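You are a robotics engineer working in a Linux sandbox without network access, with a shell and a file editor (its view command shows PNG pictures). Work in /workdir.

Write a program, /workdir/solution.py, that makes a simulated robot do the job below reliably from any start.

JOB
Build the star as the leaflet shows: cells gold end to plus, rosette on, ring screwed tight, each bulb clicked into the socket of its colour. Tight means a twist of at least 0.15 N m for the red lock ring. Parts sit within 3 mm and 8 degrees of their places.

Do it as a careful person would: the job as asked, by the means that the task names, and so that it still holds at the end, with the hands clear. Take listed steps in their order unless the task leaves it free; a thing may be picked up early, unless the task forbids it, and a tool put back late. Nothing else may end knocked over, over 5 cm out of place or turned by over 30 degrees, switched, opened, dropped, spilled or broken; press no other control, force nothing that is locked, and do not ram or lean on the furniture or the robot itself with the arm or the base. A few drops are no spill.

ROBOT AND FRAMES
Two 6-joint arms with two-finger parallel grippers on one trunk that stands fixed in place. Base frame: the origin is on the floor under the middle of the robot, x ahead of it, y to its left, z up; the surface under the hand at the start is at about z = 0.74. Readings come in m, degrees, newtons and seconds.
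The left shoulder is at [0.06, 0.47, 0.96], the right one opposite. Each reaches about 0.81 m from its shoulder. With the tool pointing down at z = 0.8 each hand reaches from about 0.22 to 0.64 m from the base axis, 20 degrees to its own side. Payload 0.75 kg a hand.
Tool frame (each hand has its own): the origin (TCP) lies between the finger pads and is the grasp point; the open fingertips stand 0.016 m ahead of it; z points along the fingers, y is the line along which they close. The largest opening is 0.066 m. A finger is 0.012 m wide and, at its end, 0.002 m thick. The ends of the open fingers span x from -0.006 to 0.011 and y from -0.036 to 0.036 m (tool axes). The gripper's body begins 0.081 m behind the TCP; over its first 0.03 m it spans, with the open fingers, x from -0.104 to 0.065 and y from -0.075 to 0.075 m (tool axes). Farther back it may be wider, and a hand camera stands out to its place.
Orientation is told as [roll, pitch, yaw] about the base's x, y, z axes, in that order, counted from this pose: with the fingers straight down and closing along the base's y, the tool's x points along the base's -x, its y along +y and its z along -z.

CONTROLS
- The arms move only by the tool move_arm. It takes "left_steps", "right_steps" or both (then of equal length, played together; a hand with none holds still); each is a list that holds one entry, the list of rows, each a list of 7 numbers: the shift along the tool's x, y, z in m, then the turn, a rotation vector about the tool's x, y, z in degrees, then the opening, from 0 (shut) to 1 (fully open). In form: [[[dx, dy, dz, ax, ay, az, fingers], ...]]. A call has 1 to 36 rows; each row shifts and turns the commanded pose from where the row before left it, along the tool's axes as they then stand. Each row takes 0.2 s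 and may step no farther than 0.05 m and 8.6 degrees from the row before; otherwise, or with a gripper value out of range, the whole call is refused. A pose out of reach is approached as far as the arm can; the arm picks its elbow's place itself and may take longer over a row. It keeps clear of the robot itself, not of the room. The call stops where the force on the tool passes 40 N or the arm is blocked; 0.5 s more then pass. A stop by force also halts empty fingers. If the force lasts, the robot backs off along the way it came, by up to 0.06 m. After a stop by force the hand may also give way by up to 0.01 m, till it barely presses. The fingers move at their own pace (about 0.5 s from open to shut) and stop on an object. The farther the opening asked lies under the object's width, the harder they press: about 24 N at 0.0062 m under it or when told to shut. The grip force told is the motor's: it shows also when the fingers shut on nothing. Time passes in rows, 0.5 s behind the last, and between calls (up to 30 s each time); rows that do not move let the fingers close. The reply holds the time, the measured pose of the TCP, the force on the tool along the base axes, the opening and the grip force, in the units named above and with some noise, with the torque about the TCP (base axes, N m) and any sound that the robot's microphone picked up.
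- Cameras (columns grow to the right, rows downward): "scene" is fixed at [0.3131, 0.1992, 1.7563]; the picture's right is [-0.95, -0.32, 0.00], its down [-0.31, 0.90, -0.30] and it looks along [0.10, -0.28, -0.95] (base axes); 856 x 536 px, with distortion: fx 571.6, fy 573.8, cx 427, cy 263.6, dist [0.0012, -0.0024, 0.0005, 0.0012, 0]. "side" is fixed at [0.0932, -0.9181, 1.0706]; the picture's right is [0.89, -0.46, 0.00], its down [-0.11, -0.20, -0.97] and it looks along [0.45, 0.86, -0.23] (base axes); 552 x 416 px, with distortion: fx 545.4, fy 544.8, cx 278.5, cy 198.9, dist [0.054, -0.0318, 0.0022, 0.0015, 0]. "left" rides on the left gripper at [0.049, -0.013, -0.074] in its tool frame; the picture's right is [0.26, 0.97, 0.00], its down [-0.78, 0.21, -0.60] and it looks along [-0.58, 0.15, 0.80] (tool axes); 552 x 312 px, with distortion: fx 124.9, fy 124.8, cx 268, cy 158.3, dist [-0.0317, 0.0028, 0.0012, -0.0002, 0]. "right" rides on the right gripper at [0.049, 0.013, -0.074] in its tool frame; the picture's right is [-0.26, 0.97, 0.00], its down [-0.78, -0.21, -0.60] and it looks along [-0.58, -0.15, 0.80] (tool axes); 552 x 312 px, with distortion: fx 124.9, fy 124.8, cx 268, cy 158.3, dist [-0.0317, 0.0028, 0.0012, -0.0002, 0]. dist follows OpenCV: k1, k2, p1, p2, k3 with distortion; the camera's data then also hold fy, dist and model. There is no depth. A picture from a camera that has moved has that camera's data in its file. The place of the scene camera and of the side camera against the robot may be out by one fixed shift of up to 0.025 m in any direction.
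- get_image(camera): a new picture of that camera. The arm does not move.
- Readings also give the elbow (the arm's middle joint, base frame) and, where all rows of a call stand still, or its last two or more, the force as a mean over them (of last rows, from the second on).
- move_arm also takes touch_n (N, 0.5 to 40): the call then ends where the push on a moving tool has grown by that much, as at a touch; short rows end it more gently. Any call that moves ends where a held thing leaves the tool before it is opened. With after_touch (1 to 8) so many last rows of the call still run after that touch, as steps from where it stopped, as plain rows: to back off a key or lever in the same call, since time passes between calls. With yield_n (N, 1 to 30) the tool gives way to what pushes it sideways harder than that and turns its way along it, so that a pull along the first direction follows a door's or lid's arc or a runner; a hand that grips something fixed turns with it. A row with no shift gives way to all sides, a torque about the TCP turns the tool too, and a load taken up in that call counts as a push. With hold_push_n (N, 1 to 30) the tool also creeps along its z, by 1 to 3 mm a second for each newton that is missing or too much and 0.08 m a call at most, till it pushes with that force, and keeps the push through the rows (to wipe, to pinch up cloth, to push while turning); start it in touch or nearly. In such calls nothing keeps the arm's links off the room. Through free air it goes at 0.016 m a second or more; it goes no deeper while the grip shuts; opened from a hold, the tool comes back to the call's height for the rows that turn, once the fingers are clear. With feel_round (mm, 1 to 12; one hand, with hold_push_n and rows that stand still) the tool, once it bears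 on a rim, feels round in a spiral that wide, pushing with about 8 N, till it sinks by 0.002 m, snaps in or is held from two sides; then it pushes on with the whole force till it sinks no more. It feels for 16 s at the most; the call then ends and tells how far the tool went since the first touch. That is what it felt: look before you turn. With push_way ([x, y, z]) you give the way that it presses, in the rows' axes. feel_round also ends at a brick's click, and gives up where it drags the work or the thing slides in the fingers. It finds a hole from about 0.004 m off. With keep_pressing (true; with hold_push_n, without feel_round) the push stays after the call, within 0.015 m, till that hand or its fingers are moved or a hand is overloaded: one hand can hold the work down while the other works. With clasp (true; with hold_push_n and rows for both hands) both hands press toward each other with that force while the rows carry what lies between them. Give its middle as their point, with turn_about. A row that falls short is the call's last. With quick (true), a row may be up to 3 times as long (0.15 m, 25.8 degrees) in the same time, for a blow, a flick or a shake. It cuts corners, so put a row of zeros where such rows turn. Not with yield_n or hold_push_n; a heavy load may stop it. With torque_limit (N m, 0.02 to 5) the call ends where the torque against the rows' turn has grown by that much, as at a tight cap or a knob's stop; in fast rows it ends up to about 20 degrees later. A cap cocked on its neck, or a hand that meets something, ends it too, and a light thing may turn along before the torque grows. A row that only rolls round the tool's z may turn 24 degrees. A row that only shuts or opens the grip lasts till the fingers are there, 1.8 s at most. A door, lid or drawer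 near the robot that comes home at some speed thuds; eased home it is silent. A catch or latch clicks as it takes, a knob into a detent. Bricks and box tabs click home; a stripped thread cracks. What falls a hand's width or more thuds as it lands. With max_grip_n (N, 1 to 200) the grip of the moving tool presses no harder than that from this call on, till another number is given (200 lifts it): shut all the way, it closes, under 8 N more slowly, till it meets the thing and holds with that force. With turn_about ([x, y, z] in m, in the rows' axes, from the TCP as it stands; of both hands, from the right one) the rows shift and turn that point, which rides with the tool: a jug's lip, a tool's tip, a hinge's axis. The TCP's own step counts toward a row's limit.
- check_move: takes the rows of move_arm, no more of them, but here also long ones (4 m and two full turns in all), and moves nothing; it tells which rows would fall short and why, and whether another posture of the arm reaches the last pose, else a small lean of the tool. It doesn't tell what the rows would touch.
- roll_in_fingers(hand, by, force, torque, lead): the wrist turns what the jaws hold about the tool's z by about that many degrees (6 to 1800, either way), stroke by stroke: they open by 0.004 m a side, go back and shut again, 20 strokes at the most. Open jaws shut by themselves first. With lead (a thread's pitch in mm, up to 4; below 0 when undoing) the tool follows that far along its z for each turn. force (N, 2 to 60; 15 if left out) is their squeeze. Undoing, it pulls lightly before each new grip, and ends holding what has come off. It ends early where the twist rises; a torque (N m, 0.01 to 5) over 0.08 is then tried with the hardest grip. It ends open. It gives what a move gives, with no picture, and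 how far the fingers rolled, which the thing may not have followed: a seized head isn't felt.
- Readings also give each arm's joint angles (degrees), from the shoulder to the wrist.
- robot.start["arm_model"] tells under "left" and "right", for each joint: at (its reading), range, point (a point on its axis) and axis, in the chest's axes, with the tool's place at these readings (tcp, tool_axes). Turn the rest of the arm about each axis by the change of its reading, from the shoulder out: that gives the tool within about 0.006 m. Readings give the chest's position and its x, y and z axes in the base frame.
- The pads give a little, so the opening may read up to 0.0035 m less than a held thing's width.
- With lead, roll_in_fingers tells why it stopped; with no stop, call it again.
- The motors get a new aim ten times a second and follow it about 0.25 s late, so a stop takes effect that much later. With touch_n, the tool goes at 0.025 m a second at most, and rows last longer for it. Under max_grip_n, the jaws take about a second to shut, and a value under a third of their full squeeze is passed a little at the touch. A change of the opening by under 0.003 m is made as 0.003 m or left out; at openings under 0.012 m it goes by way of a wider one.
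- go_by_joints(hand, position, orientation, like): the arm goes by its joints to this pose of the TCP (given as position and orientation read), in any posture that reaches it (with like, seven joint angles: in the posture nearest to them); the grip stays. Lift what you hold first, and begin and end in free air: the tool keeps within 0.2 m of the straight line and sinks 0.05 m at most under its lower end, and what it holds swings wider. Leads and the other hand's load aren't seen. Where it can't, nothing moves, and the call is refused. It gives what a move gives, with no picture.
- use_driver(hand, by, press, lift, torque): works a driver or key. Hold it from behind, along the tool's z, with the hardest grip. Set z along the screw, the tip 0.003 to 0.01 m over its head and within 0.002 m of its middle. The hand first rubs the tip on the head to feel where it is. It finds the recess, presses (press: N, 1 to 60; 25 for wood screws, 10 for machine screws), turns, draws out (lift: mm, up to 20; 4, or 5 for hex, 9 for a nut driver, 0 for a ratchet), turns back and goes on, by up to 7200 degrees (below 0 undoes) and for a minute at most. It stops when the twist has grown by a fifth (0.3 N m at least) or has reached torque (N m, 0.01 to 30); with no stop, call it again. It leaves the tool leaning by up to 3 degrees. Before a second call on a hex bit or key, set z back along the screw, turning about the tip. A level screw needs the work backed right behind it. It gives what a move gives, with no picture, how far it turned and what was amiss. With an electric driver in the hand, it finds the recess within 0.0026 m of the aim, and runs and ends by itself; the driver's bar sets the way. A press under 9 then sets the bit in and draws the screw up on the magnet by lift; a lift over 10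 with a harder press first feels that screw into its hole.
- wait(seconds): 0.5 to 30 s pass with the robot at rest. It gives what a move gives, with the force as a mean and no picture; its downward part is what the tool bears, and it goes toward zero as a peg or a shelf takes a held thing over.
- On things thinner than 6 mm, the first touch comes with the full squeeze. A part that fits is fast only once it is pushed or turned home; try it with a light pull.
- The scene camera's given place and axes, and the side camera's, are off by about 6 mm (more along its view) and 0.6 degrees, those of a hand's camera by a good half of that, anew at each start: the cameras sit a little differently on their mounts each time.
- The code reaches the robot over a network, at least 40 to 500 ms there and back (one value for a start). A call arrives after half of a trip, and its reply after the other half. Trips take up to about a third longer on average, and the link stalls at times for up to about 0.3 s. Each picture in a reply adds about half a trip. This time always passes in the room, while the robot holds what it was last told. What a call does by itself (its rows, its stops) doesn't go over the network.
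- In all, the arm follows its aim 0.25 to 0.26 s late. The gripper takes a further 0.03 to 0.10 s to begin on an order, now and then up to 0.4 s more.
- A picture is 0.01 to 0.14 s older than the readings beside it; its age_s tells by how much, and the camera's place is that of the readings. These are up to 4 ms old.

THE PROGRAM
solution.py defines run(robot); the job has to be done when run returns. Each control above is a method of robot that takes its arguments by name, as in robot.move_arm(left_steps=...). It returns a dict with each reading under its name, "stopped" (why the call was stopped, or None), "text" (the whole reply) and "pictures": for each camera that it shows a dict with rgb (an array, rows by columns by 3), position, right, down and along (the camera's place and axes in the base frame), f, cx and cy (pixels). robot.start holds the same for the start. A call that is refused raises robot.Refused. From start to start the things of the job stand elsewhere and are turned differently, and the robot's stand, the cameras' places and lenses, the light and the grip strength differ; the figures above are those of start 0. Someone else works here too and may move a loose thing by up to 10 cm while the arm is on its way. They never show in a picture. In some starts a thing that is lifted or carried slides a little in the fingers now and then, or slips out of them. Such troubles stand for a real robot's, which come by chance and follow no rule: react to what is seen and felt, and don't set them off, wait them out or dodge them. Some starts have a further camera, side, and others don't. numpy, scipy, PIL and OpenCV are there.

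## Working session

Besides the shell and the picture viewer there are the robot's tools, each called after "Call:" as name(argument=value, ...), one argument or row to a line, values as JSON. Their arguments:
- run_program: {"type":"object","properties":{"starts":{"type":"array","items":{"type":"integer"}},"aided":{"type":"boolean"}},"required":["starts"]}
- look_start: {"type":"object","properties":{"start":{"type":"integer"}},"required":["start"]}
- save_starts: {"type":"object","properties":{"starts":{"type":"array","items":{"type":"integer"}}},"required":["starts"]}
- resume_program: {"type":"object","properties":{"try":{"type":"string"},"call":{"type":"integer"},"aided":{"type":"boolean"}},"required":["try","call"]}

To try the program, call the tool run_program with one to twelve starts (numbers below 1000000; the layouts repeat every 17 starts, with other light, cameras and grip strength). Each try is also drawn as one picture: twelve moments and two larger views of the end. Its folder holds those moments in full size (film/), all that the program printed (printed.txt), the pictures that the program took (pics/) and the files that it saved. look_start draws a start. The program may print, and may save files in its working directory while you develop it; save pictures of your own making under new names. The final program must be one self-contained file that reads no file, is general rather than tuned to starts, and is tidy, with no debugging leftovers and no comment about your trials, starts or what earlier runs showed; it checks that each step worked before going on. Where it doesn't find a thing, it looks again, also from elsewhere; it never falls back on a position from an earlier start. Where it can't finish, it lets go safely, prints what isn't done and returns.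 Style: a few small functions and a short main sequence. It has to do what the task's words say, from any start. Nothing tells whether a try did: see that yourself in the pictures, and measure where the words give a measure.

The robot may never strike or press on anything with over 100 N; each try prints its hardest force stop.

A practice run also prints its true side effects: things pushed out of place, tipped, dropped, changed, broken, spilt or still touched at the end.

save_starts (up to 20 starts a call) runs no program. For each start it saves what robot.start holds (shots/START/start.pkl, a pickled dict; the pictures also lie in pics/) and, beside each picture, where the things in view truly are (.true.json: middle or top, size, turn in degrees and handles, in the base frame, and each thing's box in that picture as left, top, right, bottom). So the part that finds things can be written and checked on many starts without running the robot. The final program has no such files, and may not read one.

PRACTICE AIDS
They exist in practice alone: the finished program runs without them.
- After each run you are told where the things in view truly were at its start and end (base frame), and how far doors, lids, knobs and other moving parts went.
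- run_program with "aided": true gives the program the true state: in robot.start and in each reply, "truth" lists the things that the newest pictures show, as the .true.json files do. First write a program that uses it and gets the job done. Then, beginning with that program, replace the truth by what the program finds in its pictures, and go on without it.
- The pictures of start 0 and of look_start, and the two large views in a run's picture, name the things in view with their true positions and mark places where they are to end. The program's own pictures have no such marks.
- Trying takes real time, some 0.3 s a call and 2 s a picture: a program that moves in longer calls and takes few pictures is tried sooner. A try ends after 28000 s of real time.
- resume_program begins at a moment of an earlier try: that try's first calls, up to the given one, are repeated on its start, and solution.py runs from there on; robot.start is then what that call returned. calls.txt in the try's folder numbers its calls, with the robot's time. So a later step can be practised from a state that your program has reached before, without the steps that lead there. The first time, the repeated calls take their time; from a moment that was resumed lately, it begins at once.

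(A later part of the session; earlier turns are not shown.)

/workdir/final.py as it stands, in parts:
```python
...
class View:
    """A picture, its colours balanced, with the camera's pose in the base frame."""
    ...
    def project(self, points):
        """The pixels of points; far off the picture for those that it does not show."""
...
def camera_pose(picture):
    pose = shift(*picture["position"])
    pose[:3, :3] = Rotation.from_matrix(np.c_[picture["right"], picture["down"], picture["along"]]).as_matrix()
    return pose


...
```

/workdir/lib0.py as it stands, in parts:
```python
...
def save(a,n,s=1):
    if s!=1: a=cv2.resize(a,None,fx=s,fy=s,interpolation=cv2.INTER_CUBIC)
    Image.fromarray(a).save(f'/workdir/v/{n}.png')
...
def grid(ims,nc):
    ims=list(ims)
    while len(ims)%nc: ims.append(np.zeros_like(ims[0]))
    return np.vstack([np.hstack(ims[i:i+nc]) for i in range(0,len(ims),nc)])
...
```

Call:
run_program(
  starts=[100,101,102,103,104,105,106,107,108,109,110,111],
)

```text
start 100: the program ran to its end; ended at 976 s after 480 calls; force stops 0; side effects: none; picture: runs/043_start100/film.png
truly, at the start (base frame, m): star frame middle [0.655, 0.074, 0.771], turned -91.0 degrees; gold rosette middle [0.739, 0.381, 0.746], turned 141.0 degrees; green bulb middle [0.372, -0.071, 0.751], turned -97.0 degrees; white bulb middle [0.411, -0.363, 0.751], turned -74.0 degrees; red bulb middle [0.589, -0.412, 0.751], turned -179.0 degrees; orange bulb middle [0.452, -0.061, 0.751], turned -88.0 degrees; blue bulb middle [0.402, -0.144, 0.751], turned -129.0 degrees; yellow bulb middle [0.456, -0.302, 0.751], turned -32.0 degrees; penlight cell middle [0.469, 0.103, 0.747], turned -102.0 degrees; penlight cell middle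 [0.457, 0.258, 0.753], turned 40.0 degrees; red lock ring middle [0.492, 0.423, 0.746], turned 108.0 degrees; cell rest middle [0.441, 0.214, 0.744], turned -125.0 degrees; bulb holder middle [0.56, -0.25, 0.749], turned -90.0 degrees
truly, at the end (base frame, m): star frame middle [0.418, -0.015, 0.771], turned -135.0 degrees; gold rosette middle [0.409, -0.005, 0.783], turned 149.0 degrees; green bulb middle [0.39, 0.106, 0.787], turned -120.0 degrees; white bulb middle [0.408, -0.005, 0.822], turned -134.0 degrees; red bulb middle [0.488, -0.084, 0.787], turned -78.0 degrees; orange bulb middle [0.358, -0.105, 0.787], turned -64.0 degrees; blue bulb middle [0.298, 0.012, 0.787], turned -53.0 degrees; yellow bulb middle [0.508, 0.047, 0.787], turned -68.0 degrees; penlight cell middle [0.437, -0.033, 0.765], turned -134.0 degrees; penlight cell middle [0.38, 0.023, 0.765], turned -135.0 degrees; red lock ring middle [0.408, -0.005, 0.796], turned -175.0 degrees
While trying to slide the star into reach: the first cell is not where it was.
While trying to fit the second cell: the second cell is not where it was.
While trying to fit the second cell: the hand has no room to put the second cell.
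The star is built.

start 101: the program ran to its end; ended at 844 s after 410 calls; force stops 0; side effects: none; picture: runs/043_start101/film.png
truly, at the start (base frame, m): star frame middle [0.574, 0.05, 0.771], turned -90.0 degrees; gold rosette middle [0.617, 0.322, 0.746], turned 94.0 degrees; green bulb middle [0.377, -0.067, 0.751], turned 116.0 degrees; white bulb middle [0.629, -0.18, 0.751], turned 145.0 degrees; red bulb middle [0.554, -0.412, 0.751], turned -137.0 degrees; orange bulb middle [0.481, -0.437, 0.751], turned 139.0 degrees; blue bulb middle [0.678, -0.26, 0.751], turned 126.0 degrees; yellow bulb middle [0.402, -0.136, 0.751], turned 133.0 degrees; penlight cell middle [0.396, 0.182, 0.747], turned 71.0 degrees; penlight cell middle [0.719, 0.431, 0.747], turned -97.0 degrees; red lock ring middle [0.41, 0.409, 0.746], turned -108.0 degrees; bulb holder middle [0.51, -0.25, 0.749], turned -90.0 degrees; cell rest middle [0.47, 0.29, 0.744], turned -90.0 degrees
truly, at the end (base frame, m): star frame middle [0.428, 0.013, 0.771], turned -73.0 degrees; gold rosette middle [0.415, 0.008, 0.783], turned 73.0 degrees; green bulb middle [0.309, 0.046, 0.787], turned -31.0 degrees; white bulb middle [0.415, 0.009, 0.822], turned -127.0 degrees; red bulb middle [0.522, 0.041, 0.787], turned -81.0 degrees; orange bulb middle [0.479, -0.083, 0.787], turned -152.0 degrees; blue bulb middle [0.347, -0.08, 0.787], turned -37.0 degrees; yellow bulb middle [0.417, 0.121, 0.787], turned -133.0 degrees; penlight cell middle [0.453, 0.021, 0.765], turned -74.0 degrees; penlight cell middle [0.376, -0.002, 0.765], turned -73.0 degrees; red lock ring middle [0.415, 0.009, 0.796], turned 56.0 degrees
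The star is built.

start 102: the program ran to its end; ended at 879 s after 434 calls; force stops 0; side effects: none; picture: runs/043_start102/film.png
truly, at the start (base frame, m): star frame middle [0.594, -0.065, 0.771], turned 179.0 degrees; gold rosette middle [0.713, 0.17, 0.746], turned 95.0 degrees; green bulb middle [0.405, -0.2, 0.751], turned 11.0 degrees; white bulb middle [0.593, -0.486, 0.751], turned 21.0 degrees; red bulb middle [0.422, -0.294, 0.751], turned -116.0 degrees; orange bulb middle [0.725, -0.36, 0.751], turned -97.0 degrees; blue bulb middle [0.346, -0.365, 0.751], turned -121.0 degrees; yellow bulb middle [0.692, -0.272, 0.751], turned -1.0 degrees; penlight cell middle [0.332, 0.161, 0.747], turned 37.0 degrees; penlight cell middle [0.388, 0.214, 0.747], turned 108.0 degrees; red lock ring middle [0.574, 0.287, 0.746], turned 98.0 degrees; bulb holder middle [0.56, -0.35, 0.749], turned -90.0 degrees; cell rest middle [0.52, 0.19, 0.744], turned -90.0 degrees
truly, at the end (base frame, m): star frame middle [0.415, -0.003, 0.771], turned -157.0 degrees; gold rosette middle [0.41, 0.01, 0.783], turned 128.0 degrees; green bulb middle [0.434, 0.119, 0.787], turned -145.0 degrees; white bulb middle [0.41, 0.01, 0.822], turned -33.0 degrees; red bulb middle [0.454, -0.093, 0.787], turned -152.0 degrees; orange bulb middle [0.326, -0.064, 0.787], turned -67.0 degrees; blue bulb middle [0.314, 0.067, 0.787], turned -73.0 degrees; yellow bulb middle [0.521, 0.02, 0.787], turned -69.0 degrees; penlight cell middle [0.394, 0.047, 0.765], turned -157.0 degrees; penlight cell middle [0.426, -0.027, 0.765], turned -156.0 degrees; red lock ring middle [0.41, 0.01, 0.796], turned -48.0 degrees
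While trying to fit the ring: the ring is not where it was.
The star is built.

start 103: the program ran to its end; ended at 978 s after 445 calls; force stops 0; side effects: none; picture: runs/043_start103/film.png
truly, at the start (base frame, m): star frame middle [0.604, 0.086, 0.771], turned -82.0 degrees; gold rosette middle [0.676, 0.345, 0.746], turned -103.0 degrees; green bulb middle [0.644, -0.358, 0.751], turned 12.0 degrees; white bulb middle [0.33, -0.012, 0.751], turned 10.0 degrees; red bulb middle [0.34, -0.257, 0.751], turned -159.0 degrees; orange bulb middle [0.329, -0.12, 0.751], turned -93.0 degrees; blue bulb middle [0.625, -0.133, 0.751], turned -140.0 degrees; yellow bulb middle [0.444, -0.367, 0.751], turned 155.0 degrees; penlight cell middle [0.307, 0.244, 0.747], turned -173.0 degrees; penlight cell middle [0.431, 0.463, 0.747], turned 76.0 degrees; red lock ring middle [0.51, 0.51, 0.746], turned 63.0 degrees; cell rest middle [0.47, 0.34, 0.744], turned -90.0 degrees; bulb holder middle [0.51, -0.2, 0.749], turned -90.0 degrees
truly, at the end (base frame, m): star frame middle [0.425, 0.033, 0.771], turned -64.0 degrees; gold rosette middle [0.413, 0.027, 0.783], turned -160.0 degrees; green bulb middle [0.302, 0.045, 0.787], turned -49.0 degrees; white bulb middle [0.413, 0.027, 0.822], turned -180.0 degrees; red bulb middle [0.513, 0.077, 0.787], turned -78.0 degrees; orange bulb middle [0.491, -0.053, 0.787], turned -70.0 degrees; blue bulb middle [0.361, -0.073, 0.787], turned -9.0 degrees; yellow bulb middle [0.396, 0.138, 0.787], turned -131.0 degrees; penlight cell middle [0.377, 0.009, 0.765], turned -63.0 degrees; penlight cell middle [0.448, 0.045, 0.765], turned -63.0 degrees; red lock ring middle [0.413, 0.027, 0.796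], turned -121.0 degrees; cell rest middle [0.47, 0.34, 0.744], turned -90.0 degrees
The star is built.

start 104: the program ran to its end; ended at 747 s after 388 calls; force stops 0; side effects: none; picture: runs/043_start104/film.png
truly, at the start (base frame, m): star frame middle [0.528, -0.041, 0.771], turned 180.0 degrees; gold rosette middle [0.661, 0.192, 0.746], turned -178.0 degrees; green bulb middle [0.599, -0.23, 0.751], turned 163.0 degrees; white bulb middle [0.677, -0.239, 0.751], turned 96.0 degrees; red bulb middle [0.328, -0.367, 0.751], turned -58.0 degrees; orange bulb middle [0.395, -0.236, 0.751], turned -145.0 degrees; blue bulb middle [0.298, -0.248, 0.751], turned 14.0 degrees; yellow bulb middle [0.634, -0.343, 0.751], turned -95.0 degrees; penlight cell middle [0.28, 0.167, 0.747], turned -33.0 degrees; penlight cell middle [0.496, 0.155, 0.753], turned -98.0 degrees; red lock ring middle [0.562, 0.36, 0.746], turned -111.0 degrees; cell rest middle [0.473, 0.159, 0.744], turned -98.0 degrees; bulb holder middle [0.51, -0.35, 0.749], turned -90.0 degrees
truly, at the end (base frame, m): star frame middle [0.396, -0.001, 0.771], turned 155.0 degrees; gold rosette middle [0.403, 0.011, 0.783], turned 98.0 degrees; green bulb middle [0.5, 0.066, 0.787], turned -72.0 degrees; white bulb middle [0.402, 0.011, 0.822], turned -39.0 degrees; red bulb middle [0.355, -0.09, 0.787], turned -17.0 degrees; orange bulb middle [0.291, 0.025, 0.787], turned -45.0 degrees; blue bulb middle [0.381, 0.121, 0.787], turned -125.0 degrees; yellow bulb middle [0.484, -0.065, 0.787], turned -84.0 degrees; penlight cell middle [0.386, -0.025, 0.765], turned 155.0 degrees; penlight cell middle [0.419, 0.048, 0.765], turned 155.0 degrees; red lock ring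 middle [0.402, 0.011, 0.796], turned 106.0 degrees; bulb holder middle [0.51, -0.35, 0.749], turned -90.0 degrees
The star is built.

start 105: the program ran to its end; ended at 764 s after 398 calls; force stops 0; side effects: none; picture: runs/043_start105/film.png
truly, at the start (base frame, m): star frame middle [0.461, -0.05, 0.771], turned 173.0 degrees; gold rosette middle [0.699, 0.26, 0.746], turned 61.0 degrees; green bulb middle [0.358, -0.336, 0.751], turned 20.0 degrees; white bulb middle [0.655, -0.263, 0.751], turned -73.0 degrees; red bulb middle [0.318, -0.426, 0.751], turned -65.0 degrees; orange bulb middle [0.635, -0.356, 0.751], turned -164.0 degrees; blue bulb middle [0.472, -0.518, 0.751], turned 113.0 degrees; yellow bulb middle [0.419, -0.352, 0.751], turned 169.0 degrees; penlight cell middle [0.363, 0.227, 0.747], turned 113.0 degrees; penlight cell middle [0.457, 0.185, 0.753], turned -122.0 degrees; red lock ring middle [0.504, 0.316, 0.746], turned 176.0 degrees; bulb holder middle [0.51, -0.35, 0.749], turned -90.0 degrees; cell rest middle [0.437, 0.197, 0.744], turned -122.0 degrees
truly, at the end (base frame, m): star frame middle [0.403, -0.005, 0.771], turned 157.0 degrees; gold rosette middle [0.408, 0.007, 0.783], turned -52.0 degrees; green bulb middle [0.505, 0.065, 0.787], turned -67.0 degrees; white bulb middle [0.409, 0.007, 0.822], turned -160.0 degrees; red bulb middle [0.364, -0.096, 0.787], turned -53.0 degrees; orange bulb middle [0.297, 0.018, 0.787], turned -61.0 degrees; blue bulb middle [0.384, 0.117, 0.787], turned -125.0 degrees; yellow bulb middle [0.493, -0.066, 0.787], turned -57.0 degrees; penlight cell middle [0.393, -0.029, 0.765], turned 157.0 degrees; penlight cell middle [0.424, 0.044, 0.765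], turned 157.0 degrees; red lock ring middle [0.409, 0.007, 0.796], turned -157.0 degrees; bulb holder middle [0.51, -0.35, 0.749], turned -90.0 degrees
The star is built.

start 106: the program ran to its end; ended at 756 s after 396 calls; force stops 0; side effects: none; picture: runs/043_start106/film.png
truly, at the start (base frame, m): star frame middle [0.503, 0.002, 0.771], turned -1.0 degrees; gold rosette middle [0.698, 0.325, 0.746], turned 88.0 degrees; green bulb middle [0.637, -0.492, 0.751], turned -171.0 degrees; white bulb middle [0.538, -0.497, 0.751], turned -21.0 degrees; red bulb middle [0.399, -0.316, 0.751], turned -60.0 degrees; orange bulb middle [0.35, -0.215, 0.751], turned -81.0 degrees; blue bulb middle [0.61, -0.21, 0.751], turned -118.0 degrees; yellow bulb middle [0.302, -0.217, 0.751], turned 154.0 degrees; penlight cell middle [0.299, 0.107, 0.747], turned -111.0 degrees; penlight cell middle [0.508, 0.388, 0.747], turned 143.0 degrees; red lock ring middle [0.474, 0.465, 0.746], turned -127.0 degrees; cell rest middle [0.472, 0.281, 0.744], turned -68.0 degrees; bulb holder middle [0.51, -0.3, 0.749], turned -90.0 degrees
truly, at the end (base frame, m): star frame middle [0.405, 0.011, 0.771], turned 1.0 degrees; gold rosette middle [0.406, -0.003, 0.783], turned 123.0 degrees; green bulb middle [0.341, -0.095, 0.787], turned -42.0 degrees; white bulb middle [0.405, -0.003, 0.822], turned -56.0 degrees; red bulb middle [0.404, 0.109, 0.787], turned -127.0 degrees; orange bulb middle [0.511, 0.033, 0.787], turned -78.0 degrees; blue bulb middle [0.472, -0.093, 0.787], turned -31.0 degrees; yellow bulb middle [0.298, 0.03, 0.787], turned -95.0 degrees; penlight cell middle [0.405, 0.037, 0.765], turned 1.0 degrees; penlight cell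 middle [0.406, -0.043, 0.765], turned 1.0 degrees; red lock ring middle [0.405, -0.003, 0.796], turned 177.0 degrees
The star is built.

start 107: the program ran to its end; ended at 1066 s after 463 calls; force stops 0; side effects: none; picture: runs/043_start107/film.png
truly, at the start (base frame, m): star frame middle [0.604, 0.11, 0.771], turned 97.0 degrees; gold rosette middle [0.619, 0.355, 0.746], turned -89.0 degrees; green bulb middle [0.338, -0.009, 0.751], turned -95.0 degrees; white bulb middle [0.629, -0.328, 0.751], turned -18.0 degrees; red bulb middle [0.553, -0.363, 0.751], turned 34.0 degrees; orange bulb middle [0.343, -0.291, 0.751], turned -135.0 degrees; blue bulb middle [0.364, -0.083, 0.751], turned 18.0 degrees; yellow bulb middle [0.664, -0.134, 0.751], turned 176.0 degrees; penlight cell middle [0.361, 0.156, 0.747], turned -175.0 degrees; penlight cell middle [0.44, 0.499, 0.747], turned 53.0 degrees; red lock ring middle [0.638, 0.502, 0.746], turned 150.0 degrees; bulb holder middle [0.51, -0.2, 0.749], turned -90.0 degrees; cell rest middle [0.47, 0.34, 0.744], turned -90.0 degrees
truly, at the end (base frame, m): star frame middle [0.396, 0.023, 0.771], turned 92.0 degrees; gold rosette middle [0.41, 0.022, 0.783], turned -118.0 degrees; green bulb middle [0.503, -0.04, 0.787], turned -48.0 degrees; white bulb middle [0.41, 0.023, 0.822], turned -132.0 degrees; red bulb middle [0.298, 0.019, 0.787], turned -55.0 degrees; orange bulb middle [0.372, 0.128, 0.787], turned -124.0 degrees; blue bulb middle [0.498, 0.092, 0.787], turned 125.0 degrees; yellow bulb middle [0.379, -0.085, 0.787], turned -149.0 degrees; penlight cell middle [0.45, 0.024, 0.765], turned 91.0 degrees; penlight cell middle [0.37, 0.022, 0.765], turned 91.0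 degrees; red lock ring middle [0.41, 0.023, 0.796], turned 154.0 degrees; cell rest middle [0.47, 0.34, 0.744], turned -90.0 degrees
The star is built.

start 108: the program ran to its end; ended at 938 s after 475 calls; force stops 0; side effects: none; picture: runs/043_start108/film.png
truly, at the start (base frame, m): star frame middle [0.6, -0.057, 0.771], turned -99.0 degrees; gold rosette middle [0.662, 0.255, 0.746], turned -142.0 degrees; green bulb middle [0.667, -0.339, 0.751], turned 88.0 degrees; white bulb middle [0.283, -0.229, 0.751], turned 75.0 degrees; red bulb middle [0.354, -0.49, 0.751], turned 127.0 degrees; orange bulb middle [0.69, -0.257, 0.751], turned 129.0 degrees; blue bulb middle [0.387, -0.172, 0.751], turned 108.0 degrees; yellow bulb middle [0.647, -0.442, 0.751], turned -65.0 degrees; penlight cell middle [0.348, -0.028, 0.747], turned 24.0 degrees; penlight cell middle [0.491, 0.287, 0.747], turned 86.0 degrees; red lock ring middle [0.436, 0.302, 0.746], turned 72.0 degrees; bulb holder middle [0.51, -0.35, 0.749], turned -90.0 degrees; cell rest middle [0.47, 0.19, 0.744], turned -90.0 degrees
truly, at the end (base frame, m): star frame middle [0.417, -0.002, 0.771], turned -136.0 degrees; gold rosette middle [0.407, 0.007, 0.783], turned -99.0 degrees; green bulb middle [0.391, 0.119, 0.787], turned -125.0 degrees; white bulb middle [0.407, 0.008, 0.822], turned -154.0 degrees; red bulb middle [0.485, -0.072, 0.787], turned -44.0 degrees; orange bulb middle [0.355, -0.091, 0.787], turned -17.0 degrees; blue bulb middle [0.297, 0.027, 0.787], turned -43.0 degrees; yellow bulb middle [0.508, 0.057, 0.787], turned -71.0 degrees; penlight cell middle [0.435, -0.021, 0.765], turned -135.0 degrees; penlight cell middle [0.379,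 0.037, 0.766], turned -134.0 degrees; red lock ring middle [0.407, 0.008, 0.796], turned -89.0 degrees; bulb holder middle [0.51, -0.35, 0.749], turned -90.0 degrees
While trying to slide the star into reach: the first cell is not where it was.
While trying to fit the second cell: the second cell is not where it was.
The star is built.

start 109: the program ran to its end; ended at 922 s after 473 calls; force stops 0; side effects: none; picture: runs/043_start109/film.png
truly, at the start (base frame, m): star frame middle [0.647, -0.097, 0.771], turned -10.0 degrees; gold rosette middle [0.708, 0.24, 0.746], turned 3.0 degrees; green bulb middle [0.441, -0.065, 0.751], turned -149.0 degrees; white bulb middle [0.731, -0.39, 0.751], turned -171.0 degrees; red bulb middle [0.331, -0.366, 0.751], turned -66.0 degrees; orange bulb middle [0.331, -0.286, 0.751], turned 122.0 degrees; blue bulb middle [0.324, -0.207, 0.751], turned -106.0 degrees; yellow bulb middle [0.574, -0.564, 0.751], turned 126.0 degrees; penlight cell middle [0.382, -0.137, 0.747], turned -32.0 degrees; penlight cell middle [0.594, 0.159, 0.747], turned 60.0 degrees; red lock ring middle [0.57, 0.292, 0.746], turned 46.0 degrees; bulb holder middle [0.51, -0.4, 0.749], turned -90.0 degrees; cell rest middle [0.47, 0.14, 0.744], turned -90.0 degrees
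truly, at the end (base frame, m): star frame middle [0.416, 0.017, 0.771], turned -58.0 degrees; gold rosette middle [0.404, 0.01, 0.783], turned -105.0 degrees; green bulb middle [0.292, 0.018, 0.787], turned -54.0 degrees; white bulb middle [0.404, 0.01, 0.822], turned -75.0 degrees; red bulb middle [0.499, 0.069, 0.787], turned -68.0 degrees; orange bulb middle [0.489, -0.062, 0.787], turned -20.0 degrees; blue bulb middle [0.361, -0.094, 0.787], turned -13.0 degrees; yellow bulb middle [0.377, 0.119, 0.787], turned -126.0 degrees; penlight cell middle [0.37, -0.011, 0.766], turned -57.0 degrees; penlight cell middle [0.438, 0.031, 0.765], turned -58.0 degrees; red lock ring middle [0.404, 0.01, 0.796], turned 36.0 degrees; bulb holder middle [0.51, -0.4, 0.749], turned -90.0 degrees
While trying to fit the first cell: the first cell is not where it was.
The star is built.

start 110: the program ran to its end; ended at 788 s after 394 calls; force stops 0; side effects: none; picture: runs/043_start110/film.png
truly, at the start (base frame, m): star frame middle [0.636, 0.11, 0.771], turned 11.0 degrees; gold rosette middle [0.698, 0.439, 0.746], turned 155.0 degrees; green bulb middle [0.334, -0.327, 0.751], turned -110.0 degrees; white bulb middle [0.654, -0.162, 0.751], turned -114.0 degrees; red bulb middle [0.387, -0.22, 0.751], turned 50.0 degrees; orange bulb middle [0.406, -0.082, 0.751], turned -66.0 degrees; blue bulb middle [0.396, -0.151, 0.751], turned -160.0 degrees; yellow bulb middle [0.633, -0.364, 0.751], turned -84.0 degrees; penlight cell middle [0.411, 0.011, 0.747], turned -110.0 degrees; penlight cell middle [0.329, 0.129, 0.747], turned -94.0 degrees; red lock ring middle [0.285, 0.403, 0.746], turned 28.0 degrees; bulb holder middle [0.51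, -0.2, 0.749], turned -90.0 degrees; cell rest middle [0.47, 0.34, 0.744], turned -90.0 degrees
truly, at the end (base frame, m): star frame middle [0.405, 0.029, 0.771], turned 6.0 degrees; gold rosette middle [0.406, 0.015, 0.783], turned 90.0 degrees; green bulb middle [0.334, -0.327, 0.751], turned -110.0 degrees; white bulb middle [0.531, -0.278, 0.769], turned 103.0 degrees; red bulb middle [0.387, -0.22, 0.751], turned 50.0 degrees; orange bulb middle [0.493, -0.359, 0.751], turned 94.0 degrees; blue bulb middle [0.396, -0.151, 0.751], turned -160.0 degrees; yellow bulb middle [0.633, -0.364, 0.751], turned -84.0 degrees; penlight cell middle [0.402, 0.055, 0.766], turned 5.0 degrees; penlight cell middle [0.411, -0.025, 0.766], turned 6.0 degrees; red lock ring middle [0.407, 0.015, 0.796], turned 109.0 degrees; cell rest middle [0.47, 0.34, 0.744], turned -90.0 degrees
While trying to fit the white bulb: the white bulb is not where it was.
While trying to fit the white bulb: the white bulb is not where it was.
While trying to fit the white bulb: the white bulb is not where it was.
While trying to fit the white bulb: the white bulb is not where it was.
While trying to fit the white bulb: the white bulb is not where it was.
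While trying to fit the white bulb: the white bulb is not where it was.
While trying to fit the white bulb: the white bulb is not where it was.
While trying to fit the white bulb: the white bulb is not where it was.
While trying to fit the white bulb: the white bulb is not where it was.
While trying to fit the white bulb: the white bulb is not where it was.
While trying to fit the white bulb: the white bulb is not where it was.
Not done: fit the white bulb, fit the orange bulb, fit the red bulb, fit the blue bulb, fit the yellow bulb, fit the green bulb.

start 111: the program ran to its end; ended at 1121 s after 574 calls; force stops 0; side effects: none; picture: runs/043_start111/film.png
truly, at the start (base frame, m): star frame middle [0.617, 0.117, 0.771], turned 90.0 degrees; gold rosette middle [0.664, 0.376, 0.746], turned 51.0 degrees; green bulb middle [0.608, -0.358, 0.751], turned 117.0 degrees; white bulb middle [0.355, 0.0, 0.751], turned 19.0 degrees; red bulb middle [0.353, -0.247, 0.751], turned -16.0 degrees; orange bulb middle [0.631, -0.1, 0.751], turned 19.0 degrees; blue bulb middle [0.429, -0.085, 0.751], turned -171.0 degrees; yellow bulb middle [0.293, -0.079, 0.751], turned 163.0 degrees; penlight cell middle [0.363, 0.19, 0.747], turned -39.0 degrees; penlight cell middle [0.415, 0.268, 0.747], turned -76.0 degrees; red lock ring middle [0.625, 0.54, 0.746], turned -59.0 degrees; cell rest middle [0.47, 0.34, 0.744], turned -90.0 degrees; bulb holder middle [0.51, -0.2, 0.749], turned -90.0 degrees
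truly, at the end (base frame, m): star frame middle [0.394, 0.031, 0.771], turned 86.0 degrees; gold rosette middle [0.408, 0.03, 0.783], turned 90.0 degrees; green bulb middle [0.494, -0.042, 0.787], turned -38.0 degrees; white bulb middle [0.408, 0.03, 0.822], turned 75.0 degrees; red bulb middle [0.297, 0.039, 0.787], turned -44.0 degrees; orange bulb middle [0.382, 0.139, 0.787], turned -109.0 degrees; blue bulb middle [0.504, 0.089, 0.787], turned 152.0 degrees; yellow bulb middle [0.366, -0.073, 0.787], turned -27.0 degrees; penlight cell middle [0.448, 0.027, 0.765], turned 85.0 degrees; penlight cell middle [0.369, 0.033, 0.765], turned 85.0 degrees; red lock ring middle [0.408, 0.03, 0.796], turned 135.0 degrees; cell rest middle [0.47, 0.34, 0.744], turned -90.0 degrees
While trying to fit the blue bulb: the hand has no room to put the blue bulb.
While trying to fit the blue bulb: the hand has no room to put the blue bulb.
While trying to fit the blue bulb: the hand has no room to put the blue bulb.
While trying to fit the blue bulb: the hand has no room to put the blue bulb.
The star is built.
```

View /workdir/runs/043_start110/film.png

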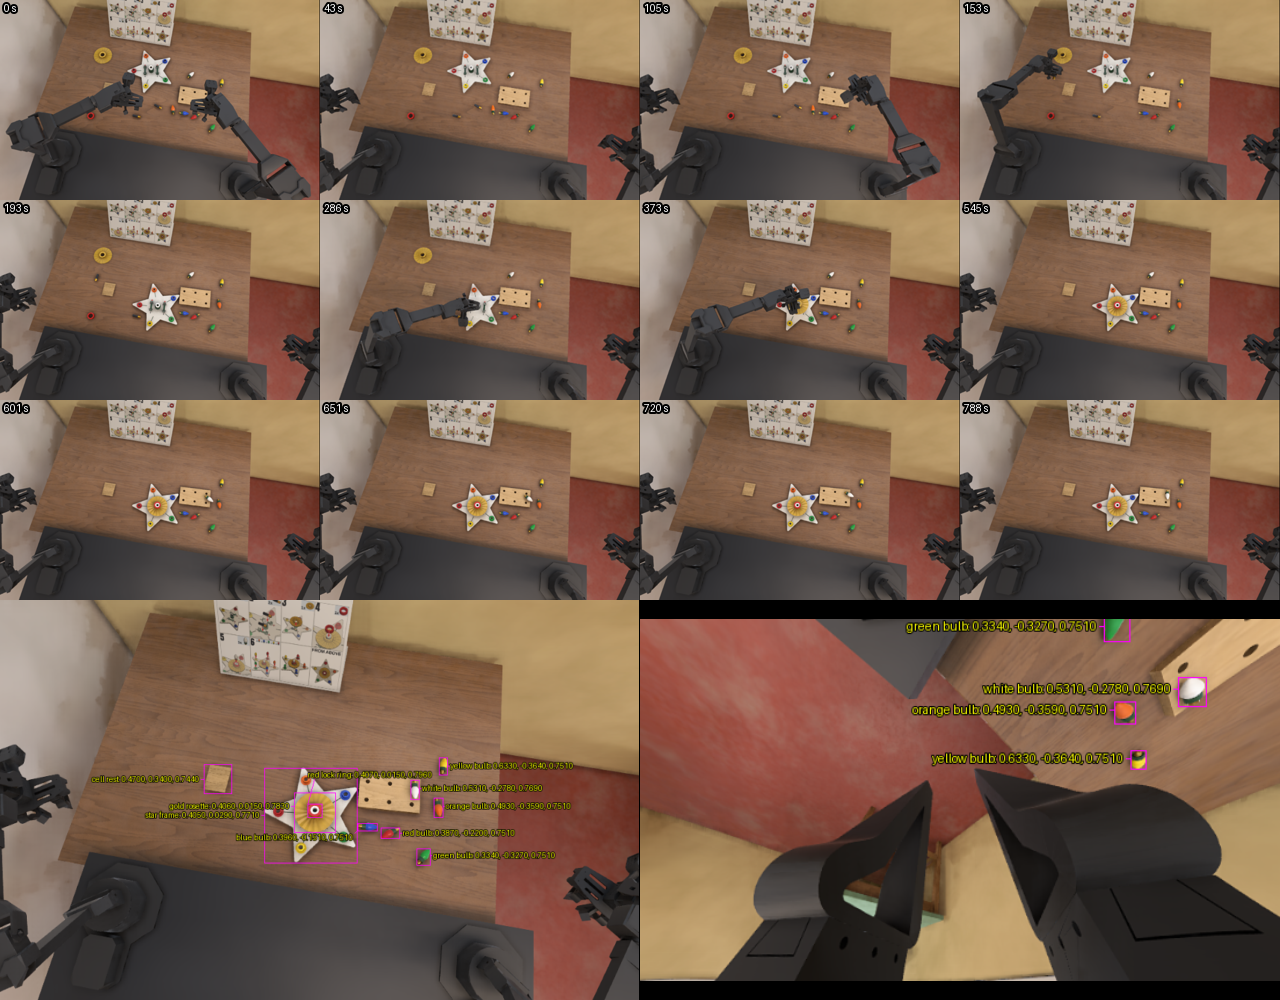

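```bash
cd /workdir; ls runs/043_start110 runs/043_start110/pics | head -120; grep -n "get_image" runs/043_start110/calls.txt | wc -l; head -5 runs/043_start110/calls.txt | cut -c1-200
```

```text
runs/043_start110:
calls.txt
film
film.png
pics
printed.txt
solution.py

runs/043_start110/pics:
000_left.json
000_left.png
000_right.json
000_right.png
000_scene.json
000_scene.png
000_side.json
000_side.png
002_left.json
002_left.png
005_right.json
005_right.png
006_scene.json
006_scene.png
008_left.json
008_left.png
011_left.json
011_left.png
013_left.json
013_left.png
016_left.json
016_left.png
018_left.json
018_left.png
021_left.json
021_left.png
026_right.json
026_right.png
028_right.json
028_right.png
031_right.json
031_right.png
033_right.json
033_right.png
036_right.json
036_right.png
038_right.json
038_right.png
041_scene.json
041_scene.png
042_scene.json
042_scene.png
048_right.json
048_right.png
055_right.json
055_right.png
059_right.json
059_right.png
067_scene.json
067_scene.png
071_left.json
071_left.png
077_left.json
077_left.png
080_left.json
080_left.png
088_scene.json
088_scene.png
091_left.json
091_left.png
105_scene.json
105_scene.png
107_left.json
107_left.png
110_left.json
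110_left.png
112_left.json
112_left.png
115_left.json
115_left.png
117_left.json
117_left.png
119_left.json
119_left.png
123_right.json
123_right.png
125_right.json
125_right.png
128_right.json
128_right.png
130_right.json
130_right.png
132_right.json
132_right.png
135_right.json
135_right.png
137_scene.json
137_scene.png
138_scene.json
138_scene.png
141_left.json
141_left.png
147_left.json
147_left.png
150_left.json
150_left.png
159_left.json
159_left.png
163_scene.json
163_scene.png
166_left.json
166_left.png
172_left.json
172_left.png
176_left.json
176_left.png
185_left.json
185_left.png
189_scene.json
189_scene.png
192_left.json
93
1 4.3 s move_arm
2 4.4 s get_image
3 8.1 s move_arm
4 8.2 s get_image
5 8.4 s get_image
```

```bash
cd /workdir && ls runs/043_start110/pics/*.png | xargs -n1 basename | tr '\n' ' '; echo; sed -n '300,394p' runs/043_start110/calls.txt | tr '\n' ';' | cut -c1-2600; echo; cat dev.py; cat hv.py
```

```text
000_left.png 000_right.png 000_scene.png 000_side.png 002_left.png 005_right.png 006_scene.png 008_left.png 011_left.png 013_left.png 016_left.png 018_left.png 021_left.png 026_right.png 028_right.png 031_right.png 033_right.png 036_right.png 038_right.png 041_scene.png 042_scene.png 048_right.png 055_right.png 059_right.png 067_scene.png 071_left.png 077_left.png 080_left.png 088_scene.png 091_left.png 105_scene.png 107_left.png 110_left.png 112_left.png 115_left.png 117_left.png 119_left.png 123_right.png 125_right.png 128_right.png 130_right.png 132_right.png 135_right.png 137_scene.png 138_scene.png 141_left.png 147_left.png 150_left.png 159_left.png 163_scene.png 166_left.png 172_left.png 176_left.png 185_left.png 189_scene.png 192_left.png 198_left.png 200_left.png 201_scene.png 210_left.png 212_scene.png 215_left.png 221_left.png 224_left.png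 233_left.png 235_scene.png 238_left.png 252_left.png 266_left.png 280_left.png 293_left.png 308_scene.png 311_right.png 317_right.png 320_right.png 327_scene.png 330_right.png 336_scene.png 339_right.png 345_scene.png 348_right.png 354_scene.png 357_right.png 363_scene.png 366_right.png 372_scene.png 375_right.png 381_scene.png 384_right.png 390_scene.png 393_right.png 399_scene.png 402_right.png 408_scene.png 411_right.png 417_scene.png 421_right.png 
300 601.0 s move_arm;301 601.1 s get_image;302 602.8 s move_arm;303 608.4 s move_arm;304 608.5 s get_image;305 609.6 s go_by_joints;306 610.4 s go_by_joints;307 611.4 s move_arm;308 613.0 s move_arm;309 618.2 s move_arm;310 618.3 s get_image;311 620.1 s move_arm;312 625.3 s move_arm;313 625.4 s get_image;314 626.4 s go_by_joints;315 627.2 s go_by_joints;316 628.0 s move_arm;317 629.6 s move_arm;318 634.4 s move_arm;319 634.5 s get_image;320 636.7 s move_arm;321 641.7 s move_arm;322 641.8 s get_image;323 642.9 s go_by_joints;324 643.7 s go_by_joints;325 644.7 s move_arm;326 646.3 s move_arm;327 651.1 s move_arm;328 651.2 s get_image;329 653.1 s move_arm;330 659.1 s move_arm;331 659.2 s get_image;332 660.3 s go_by_joints;333 661.1 s go_by_joints;334 662.1 s move_arm;335 663.7 s move_arm;336 669.3 s move_arm;337 669.4 s get_image;338 671.7 s move_arm;339 677.0 s move_arm;340 677.0 s get_image;341 678.1 s go_by_joints;342 678.9 s go_by_joints;343 679.7 s move_arm;344 681.3 s move_arm;345 686.1 s move_arm;346 686.2 s get_image;347 688.4 s move_arm;348 693.2 s move_arm;349 693.3 s get_image;350 694.4 s go_by_joints;351 695.2 s go_by_joints;352 696.2 s move_arm;353 697.8 s move_arm;354 702.0 s move_arm;355 702.1 s get_image;356 704.4 s move_arm;357 710.0 s move_arm;358 710.1 s get_image;359 711.2 s go_by_joints;360 712.1 s go_by_joints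;361 713.1 s move_arm;362 714.7 s move_arm;363 719.9 s move_arm;364 720.0 s get_image;365 722.3 s move_arm;366 727.7 s move_arm;367 727.8 s get_image;368 728.9 s go_by_joints;369 729.7 s go_by_joints;370 730.7 s move_arm;371 732.3 s move_arm;372 737.1 s move_arm;373 737.2 s get_image;374 739.5 s move_arm;375 745.2 s move_arm;376 745.2 s get_image;377 746.3 s go_by_joints;378 747.1 s go_by_joints;379 748.1 s move_arm;380 749.7 s move_arm;381 755.0 s move_arm;382 755.1 s get_image;383 759.3 s move_arm;384 767.1 s move_arm;385 770.7 s move_arm;386 770.8 s get_image;387 772.0 s go_by_joints;388 772.8 s go_by_joints;389 773.6 s move_arm;390 775.2 s move_arm;391 783.0 s move_arm;392 786.0 s move_arm;393 786.8 s go_by_joints;394 787.6 s go_by_joints;

import glob,sys
for _f in sorted(glob.glob('/workdir/src/[0-9]*.py')): exec(compile(open(_f).read(),_f,'exec'))
from lib0 import *
np.set_printoptions(linewidth=200,suppress=True,precision=2)
mm=lambda s:np.round(np.asarray(s)*[1e3,1e3,1e3,1,1,1],2)
def star_true(things):
    t=[t for t in things if t['name']=='star frame'][0]
    return shift(*t['centre'][:2],TABLE)@turn('z',t['yaw'])@shift(y=-.0137)
def overlay(view,items,s=4,box=None,reach=2):
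    im=cv2.resize(view.picture['rgb'],None,fx=s,fy=s,interpolation=cv2.INTER_CUBIC);allu=[]
    for shape,pose in items:
        P,N,U,hit=find_edges(view,shape,pose,reach);u=view.project(apply(pose,P));allu.append(u[u[:,0]>-1e3])
        for a,b,h in zip(u,U,hit):
            if np.abs(a).max()<3000:
                cv2.circle(im,tuple(np.round((a+.5)*s-.5).astype(int).tolist()),1,(0,255,255) if h else (255,0,255),-1)
                if h: cv2.line(im,tuple(np.round((a+.5)*s-.5).astype(int).tolist()),tuple(np.round((b+.5)*s-.5).astype(int).tolist()),(0,255,255))
    if box is None: return im
    if len(box)==2:
        c=np.concatenate(allu);c=(c.min(0)+c.max(0))/2 if len(c) else np.array([276,156]);H,W=view.rgb.shape[:2]
        x=int(np.clip(c[0]-box[0]/2,0,W-box[0]));y=int(np.clip(c[1]-box[1]/2,0,H-box[1]));box=(x,y,x+box[0],y+box[1])
    return im[box[1]*s:box[3]*s,box[0]*s:box[2]*s]
def mk(n): return make_bulb(n.split()[0]) if n.endswith('bulb') else {'penlight cell':lambda:make_cell('first',.04),'gold rosette':make_rosette,'red lock ring':make_ring}.get(n,lambda:None)()
def view(v): return View(v['pic'],v['pose'],white_of(v['pic'],v['pose'],v.get('cast')))
def ideal(side):
    a=Arm.__new__(Arm);a.side=side;a.offsets=np.zeros(6);return a
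def offline(path):
    """a Bench from a kept state, without a robot"""
    S=pickle.load(open(path,'rb'));s=st(0)
    class R: start=s
    b=Bench(R)
    for a,d in zip(b.arms,S['arms']): a.__dict__.update(d)
    for t,d in zip([b.star,*b.blocks,*b.parts],S['things']): t.__dict__.update(d)
    b.scene_pose=S['scene_pose'];b.home=S['home'];b.stars=S['stars'];return b

def note(*a): pass
"""hv.py name RUN:call ... : hand views, middle part enlarged"""
import sys
from dev import *
ims=[];C={}
for a in sys.argv[2:]:
    r,c=a.split(':');L=C.setdefault(r,None) or log(r);C[r]=L
    v=min((v for v in L['views'] if v.get('call') is not None and v['h']!='scene'),key=lambda v:abs(v['call']-int(c)))
    im=cv2.resize(v['pic']['rgb'][10:190,200:340],None,fx=2.8,fy=2.8,interpolation=cv2.INTER_CUBIC);cv2.putText(im,f"{r[-7:]} {v['call']} {v['by']} {v['tag'][8:]}",(5,18),0,.5,(0,255,0),1);ims.append(im)
save(grid(ims,4),sys.argv[1])
```

```bash
cd /workdir && cat > t.py <<'EOF'
from dev import *
import json
from PIL import Image
D='runs/043_start110/pics/'
ims=[]
for n in ['235','308','327','336','345','354','363','372','381','390','399','408']:
    im=np.array(Image.open(D+n+'_scene.png').convert('RGB'))
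    if n=='235': print(im.shape)
    ims.append(im)
save(grid([ims[1]],1),'a')
EOF
python3 t.py; cat lib0.py; cat runs/043_start110/pics/308_scene.json
```

```text
(536, 856, 3)
import pickle,json,numpy as np,cv2
from PIL import Image
def st(i): return pickle.load(open(f'/workdir/shots/{i}/start.pkl','rb'))
def tr(i):
    out={}
    import glob
    L=[]
    for f in sorted(glob.glob(f'/workdir/shots/{i}/pics/*.true.json')):
        for t in json.load(open(f))['things']:
            if not any(u['name']==t['name'] and u['centre']==t['centre'] for u in L): L.append(t)
    return L
def save(a,n,s=1):
    if s!=1: a=cv2.resize(a,None,fx=s,fy=s,interpolation=cv2.INTER_CUBIC)
    Image.fromarray(a).save(f'/workdir/v/{n}.png')
def log(run):
    L=pickle.load(open(f'/workdir/runs/{run}/log.pkl','rb'));T={t[0]:t for t in L.get('truth',[])}
    for v in L['views']:
        if v['pic']['rgb'].ndim<3: v['pic']['rgb']=cv2.imdecode(v['pic']['rgb'],1)
        if v.get('n') in T: v['truth'],v['time']=T[v['n']][2:4]
        if v.get('n') is not None: v['call']=v['n']-1+L.get('base',0)
    return L
def grid(ims,nc):
    ims=list(ims)
    while len(ims)%nc: ims.append(np.zeros_like(ims[0]))
    return np.vstack([np.hstack(ims[i:i+nc]) for i in range(0,len(ims),nc)])
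def plot(series,w=330,h=260,title='',xr=None,yr=None):
    im=np.full((h,w,3),255,np.uint8)
    X=np.concatenate([np.asarray(s[0]) for s in series]);Y=np.concatenate([np.asarray(s[1]) for s in series])
    x0,x1=xr or (X.min(),X.max()+1e-9);y0,y1=yr or (Y.min(),Y.max()+1e-9)
    f=lambda x,y:(int(10+(x-x0)/(x1-x0)*(w-20)),int(h-10-(y-y0)/(y1-y0)*(h-30)))
    cv2.line(im,f(x0,0),f(x1,0),(200,200,200));cv2.line(im,f(0,y0),f(0,y1),(200,200,200))
    for s in series:
        pts=[f(x,y) for x,y in zip(s[0],s[1])]
        for p in pts: cv2.circle(im,p,2,s[2],-1)
        if len(s)>3: cv2.polylines(im,[np.array(pts)],False,s[2])
    cv2.putText(im,f'{title} x{x0:.1f}..{x1:.1f} y{y0:.2f}..{y1:.2f}',(3,13),0,.42,(0,0,0));cv2.rectangle(im,(0,0),(w-1,h-1),(0,0,0))
    return im
{"position": [0.1539, -0.0172, 1.8346], "right": [0.1684, -0.9857, 0.0], "down": [-0.9458, -0.1616, -0.2817], "along": [0.2776, 0.0474, -0.9595], "f": 482.8, "cx": 427.0, "cy": 263.6, "fy": 484.7, "dist": [0.0012, -0.0024, 0.0005, 0.0012, 0], "model": "radial", "age_s": 0.038}
```

```bash
cd /workdir && cat > t.py <<'EOF'
from dev import *
import json
from PIL import Image
D='runs/043_start110/pics/'
def pic(n):
    p=json.load(open(D+n+'.json'));p['rgb']=np.array(Image.open(D+n+'.png').convert('RGB'));return p
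ims=[]
for n in ['235','308','327','336','345','354','363','372','381','390','399','408']:
    p=pic(n+'_scene');v=View(p,camera_pose(p),1.);c=v.project(np.array([[.52,-.22,.75]]))[0].astype(int)
    im=cv2.resize(p['rgb'][c[1]-50:c[1]+50,c[0]-70:c[0]+70],None,fx=2.6,fy=2.6,interpolation=cv2.INTER_CUBIC);cv2.putText(im,n,(5,18),0,.6,(0,255,0),1);ims.append(im)
save(grid(ims,4),'a')
ims=[]
for n in ['311','317','320','330','339','348','357','366','375','384','393','402']:
    p=pic(n+'_right');im=cv2.resize(p['rgb'][10:190,200:340],None,fx=2.2,fy=2.2,interpolation=cv2.INTER_CUBIC);cv2.putText(im,n,(5,18),0,.6,(0,255,0),1);ims.append(im)
save(grid(ims,4),'b')
EOF
python3 t.py
```

```text
(no output)
```

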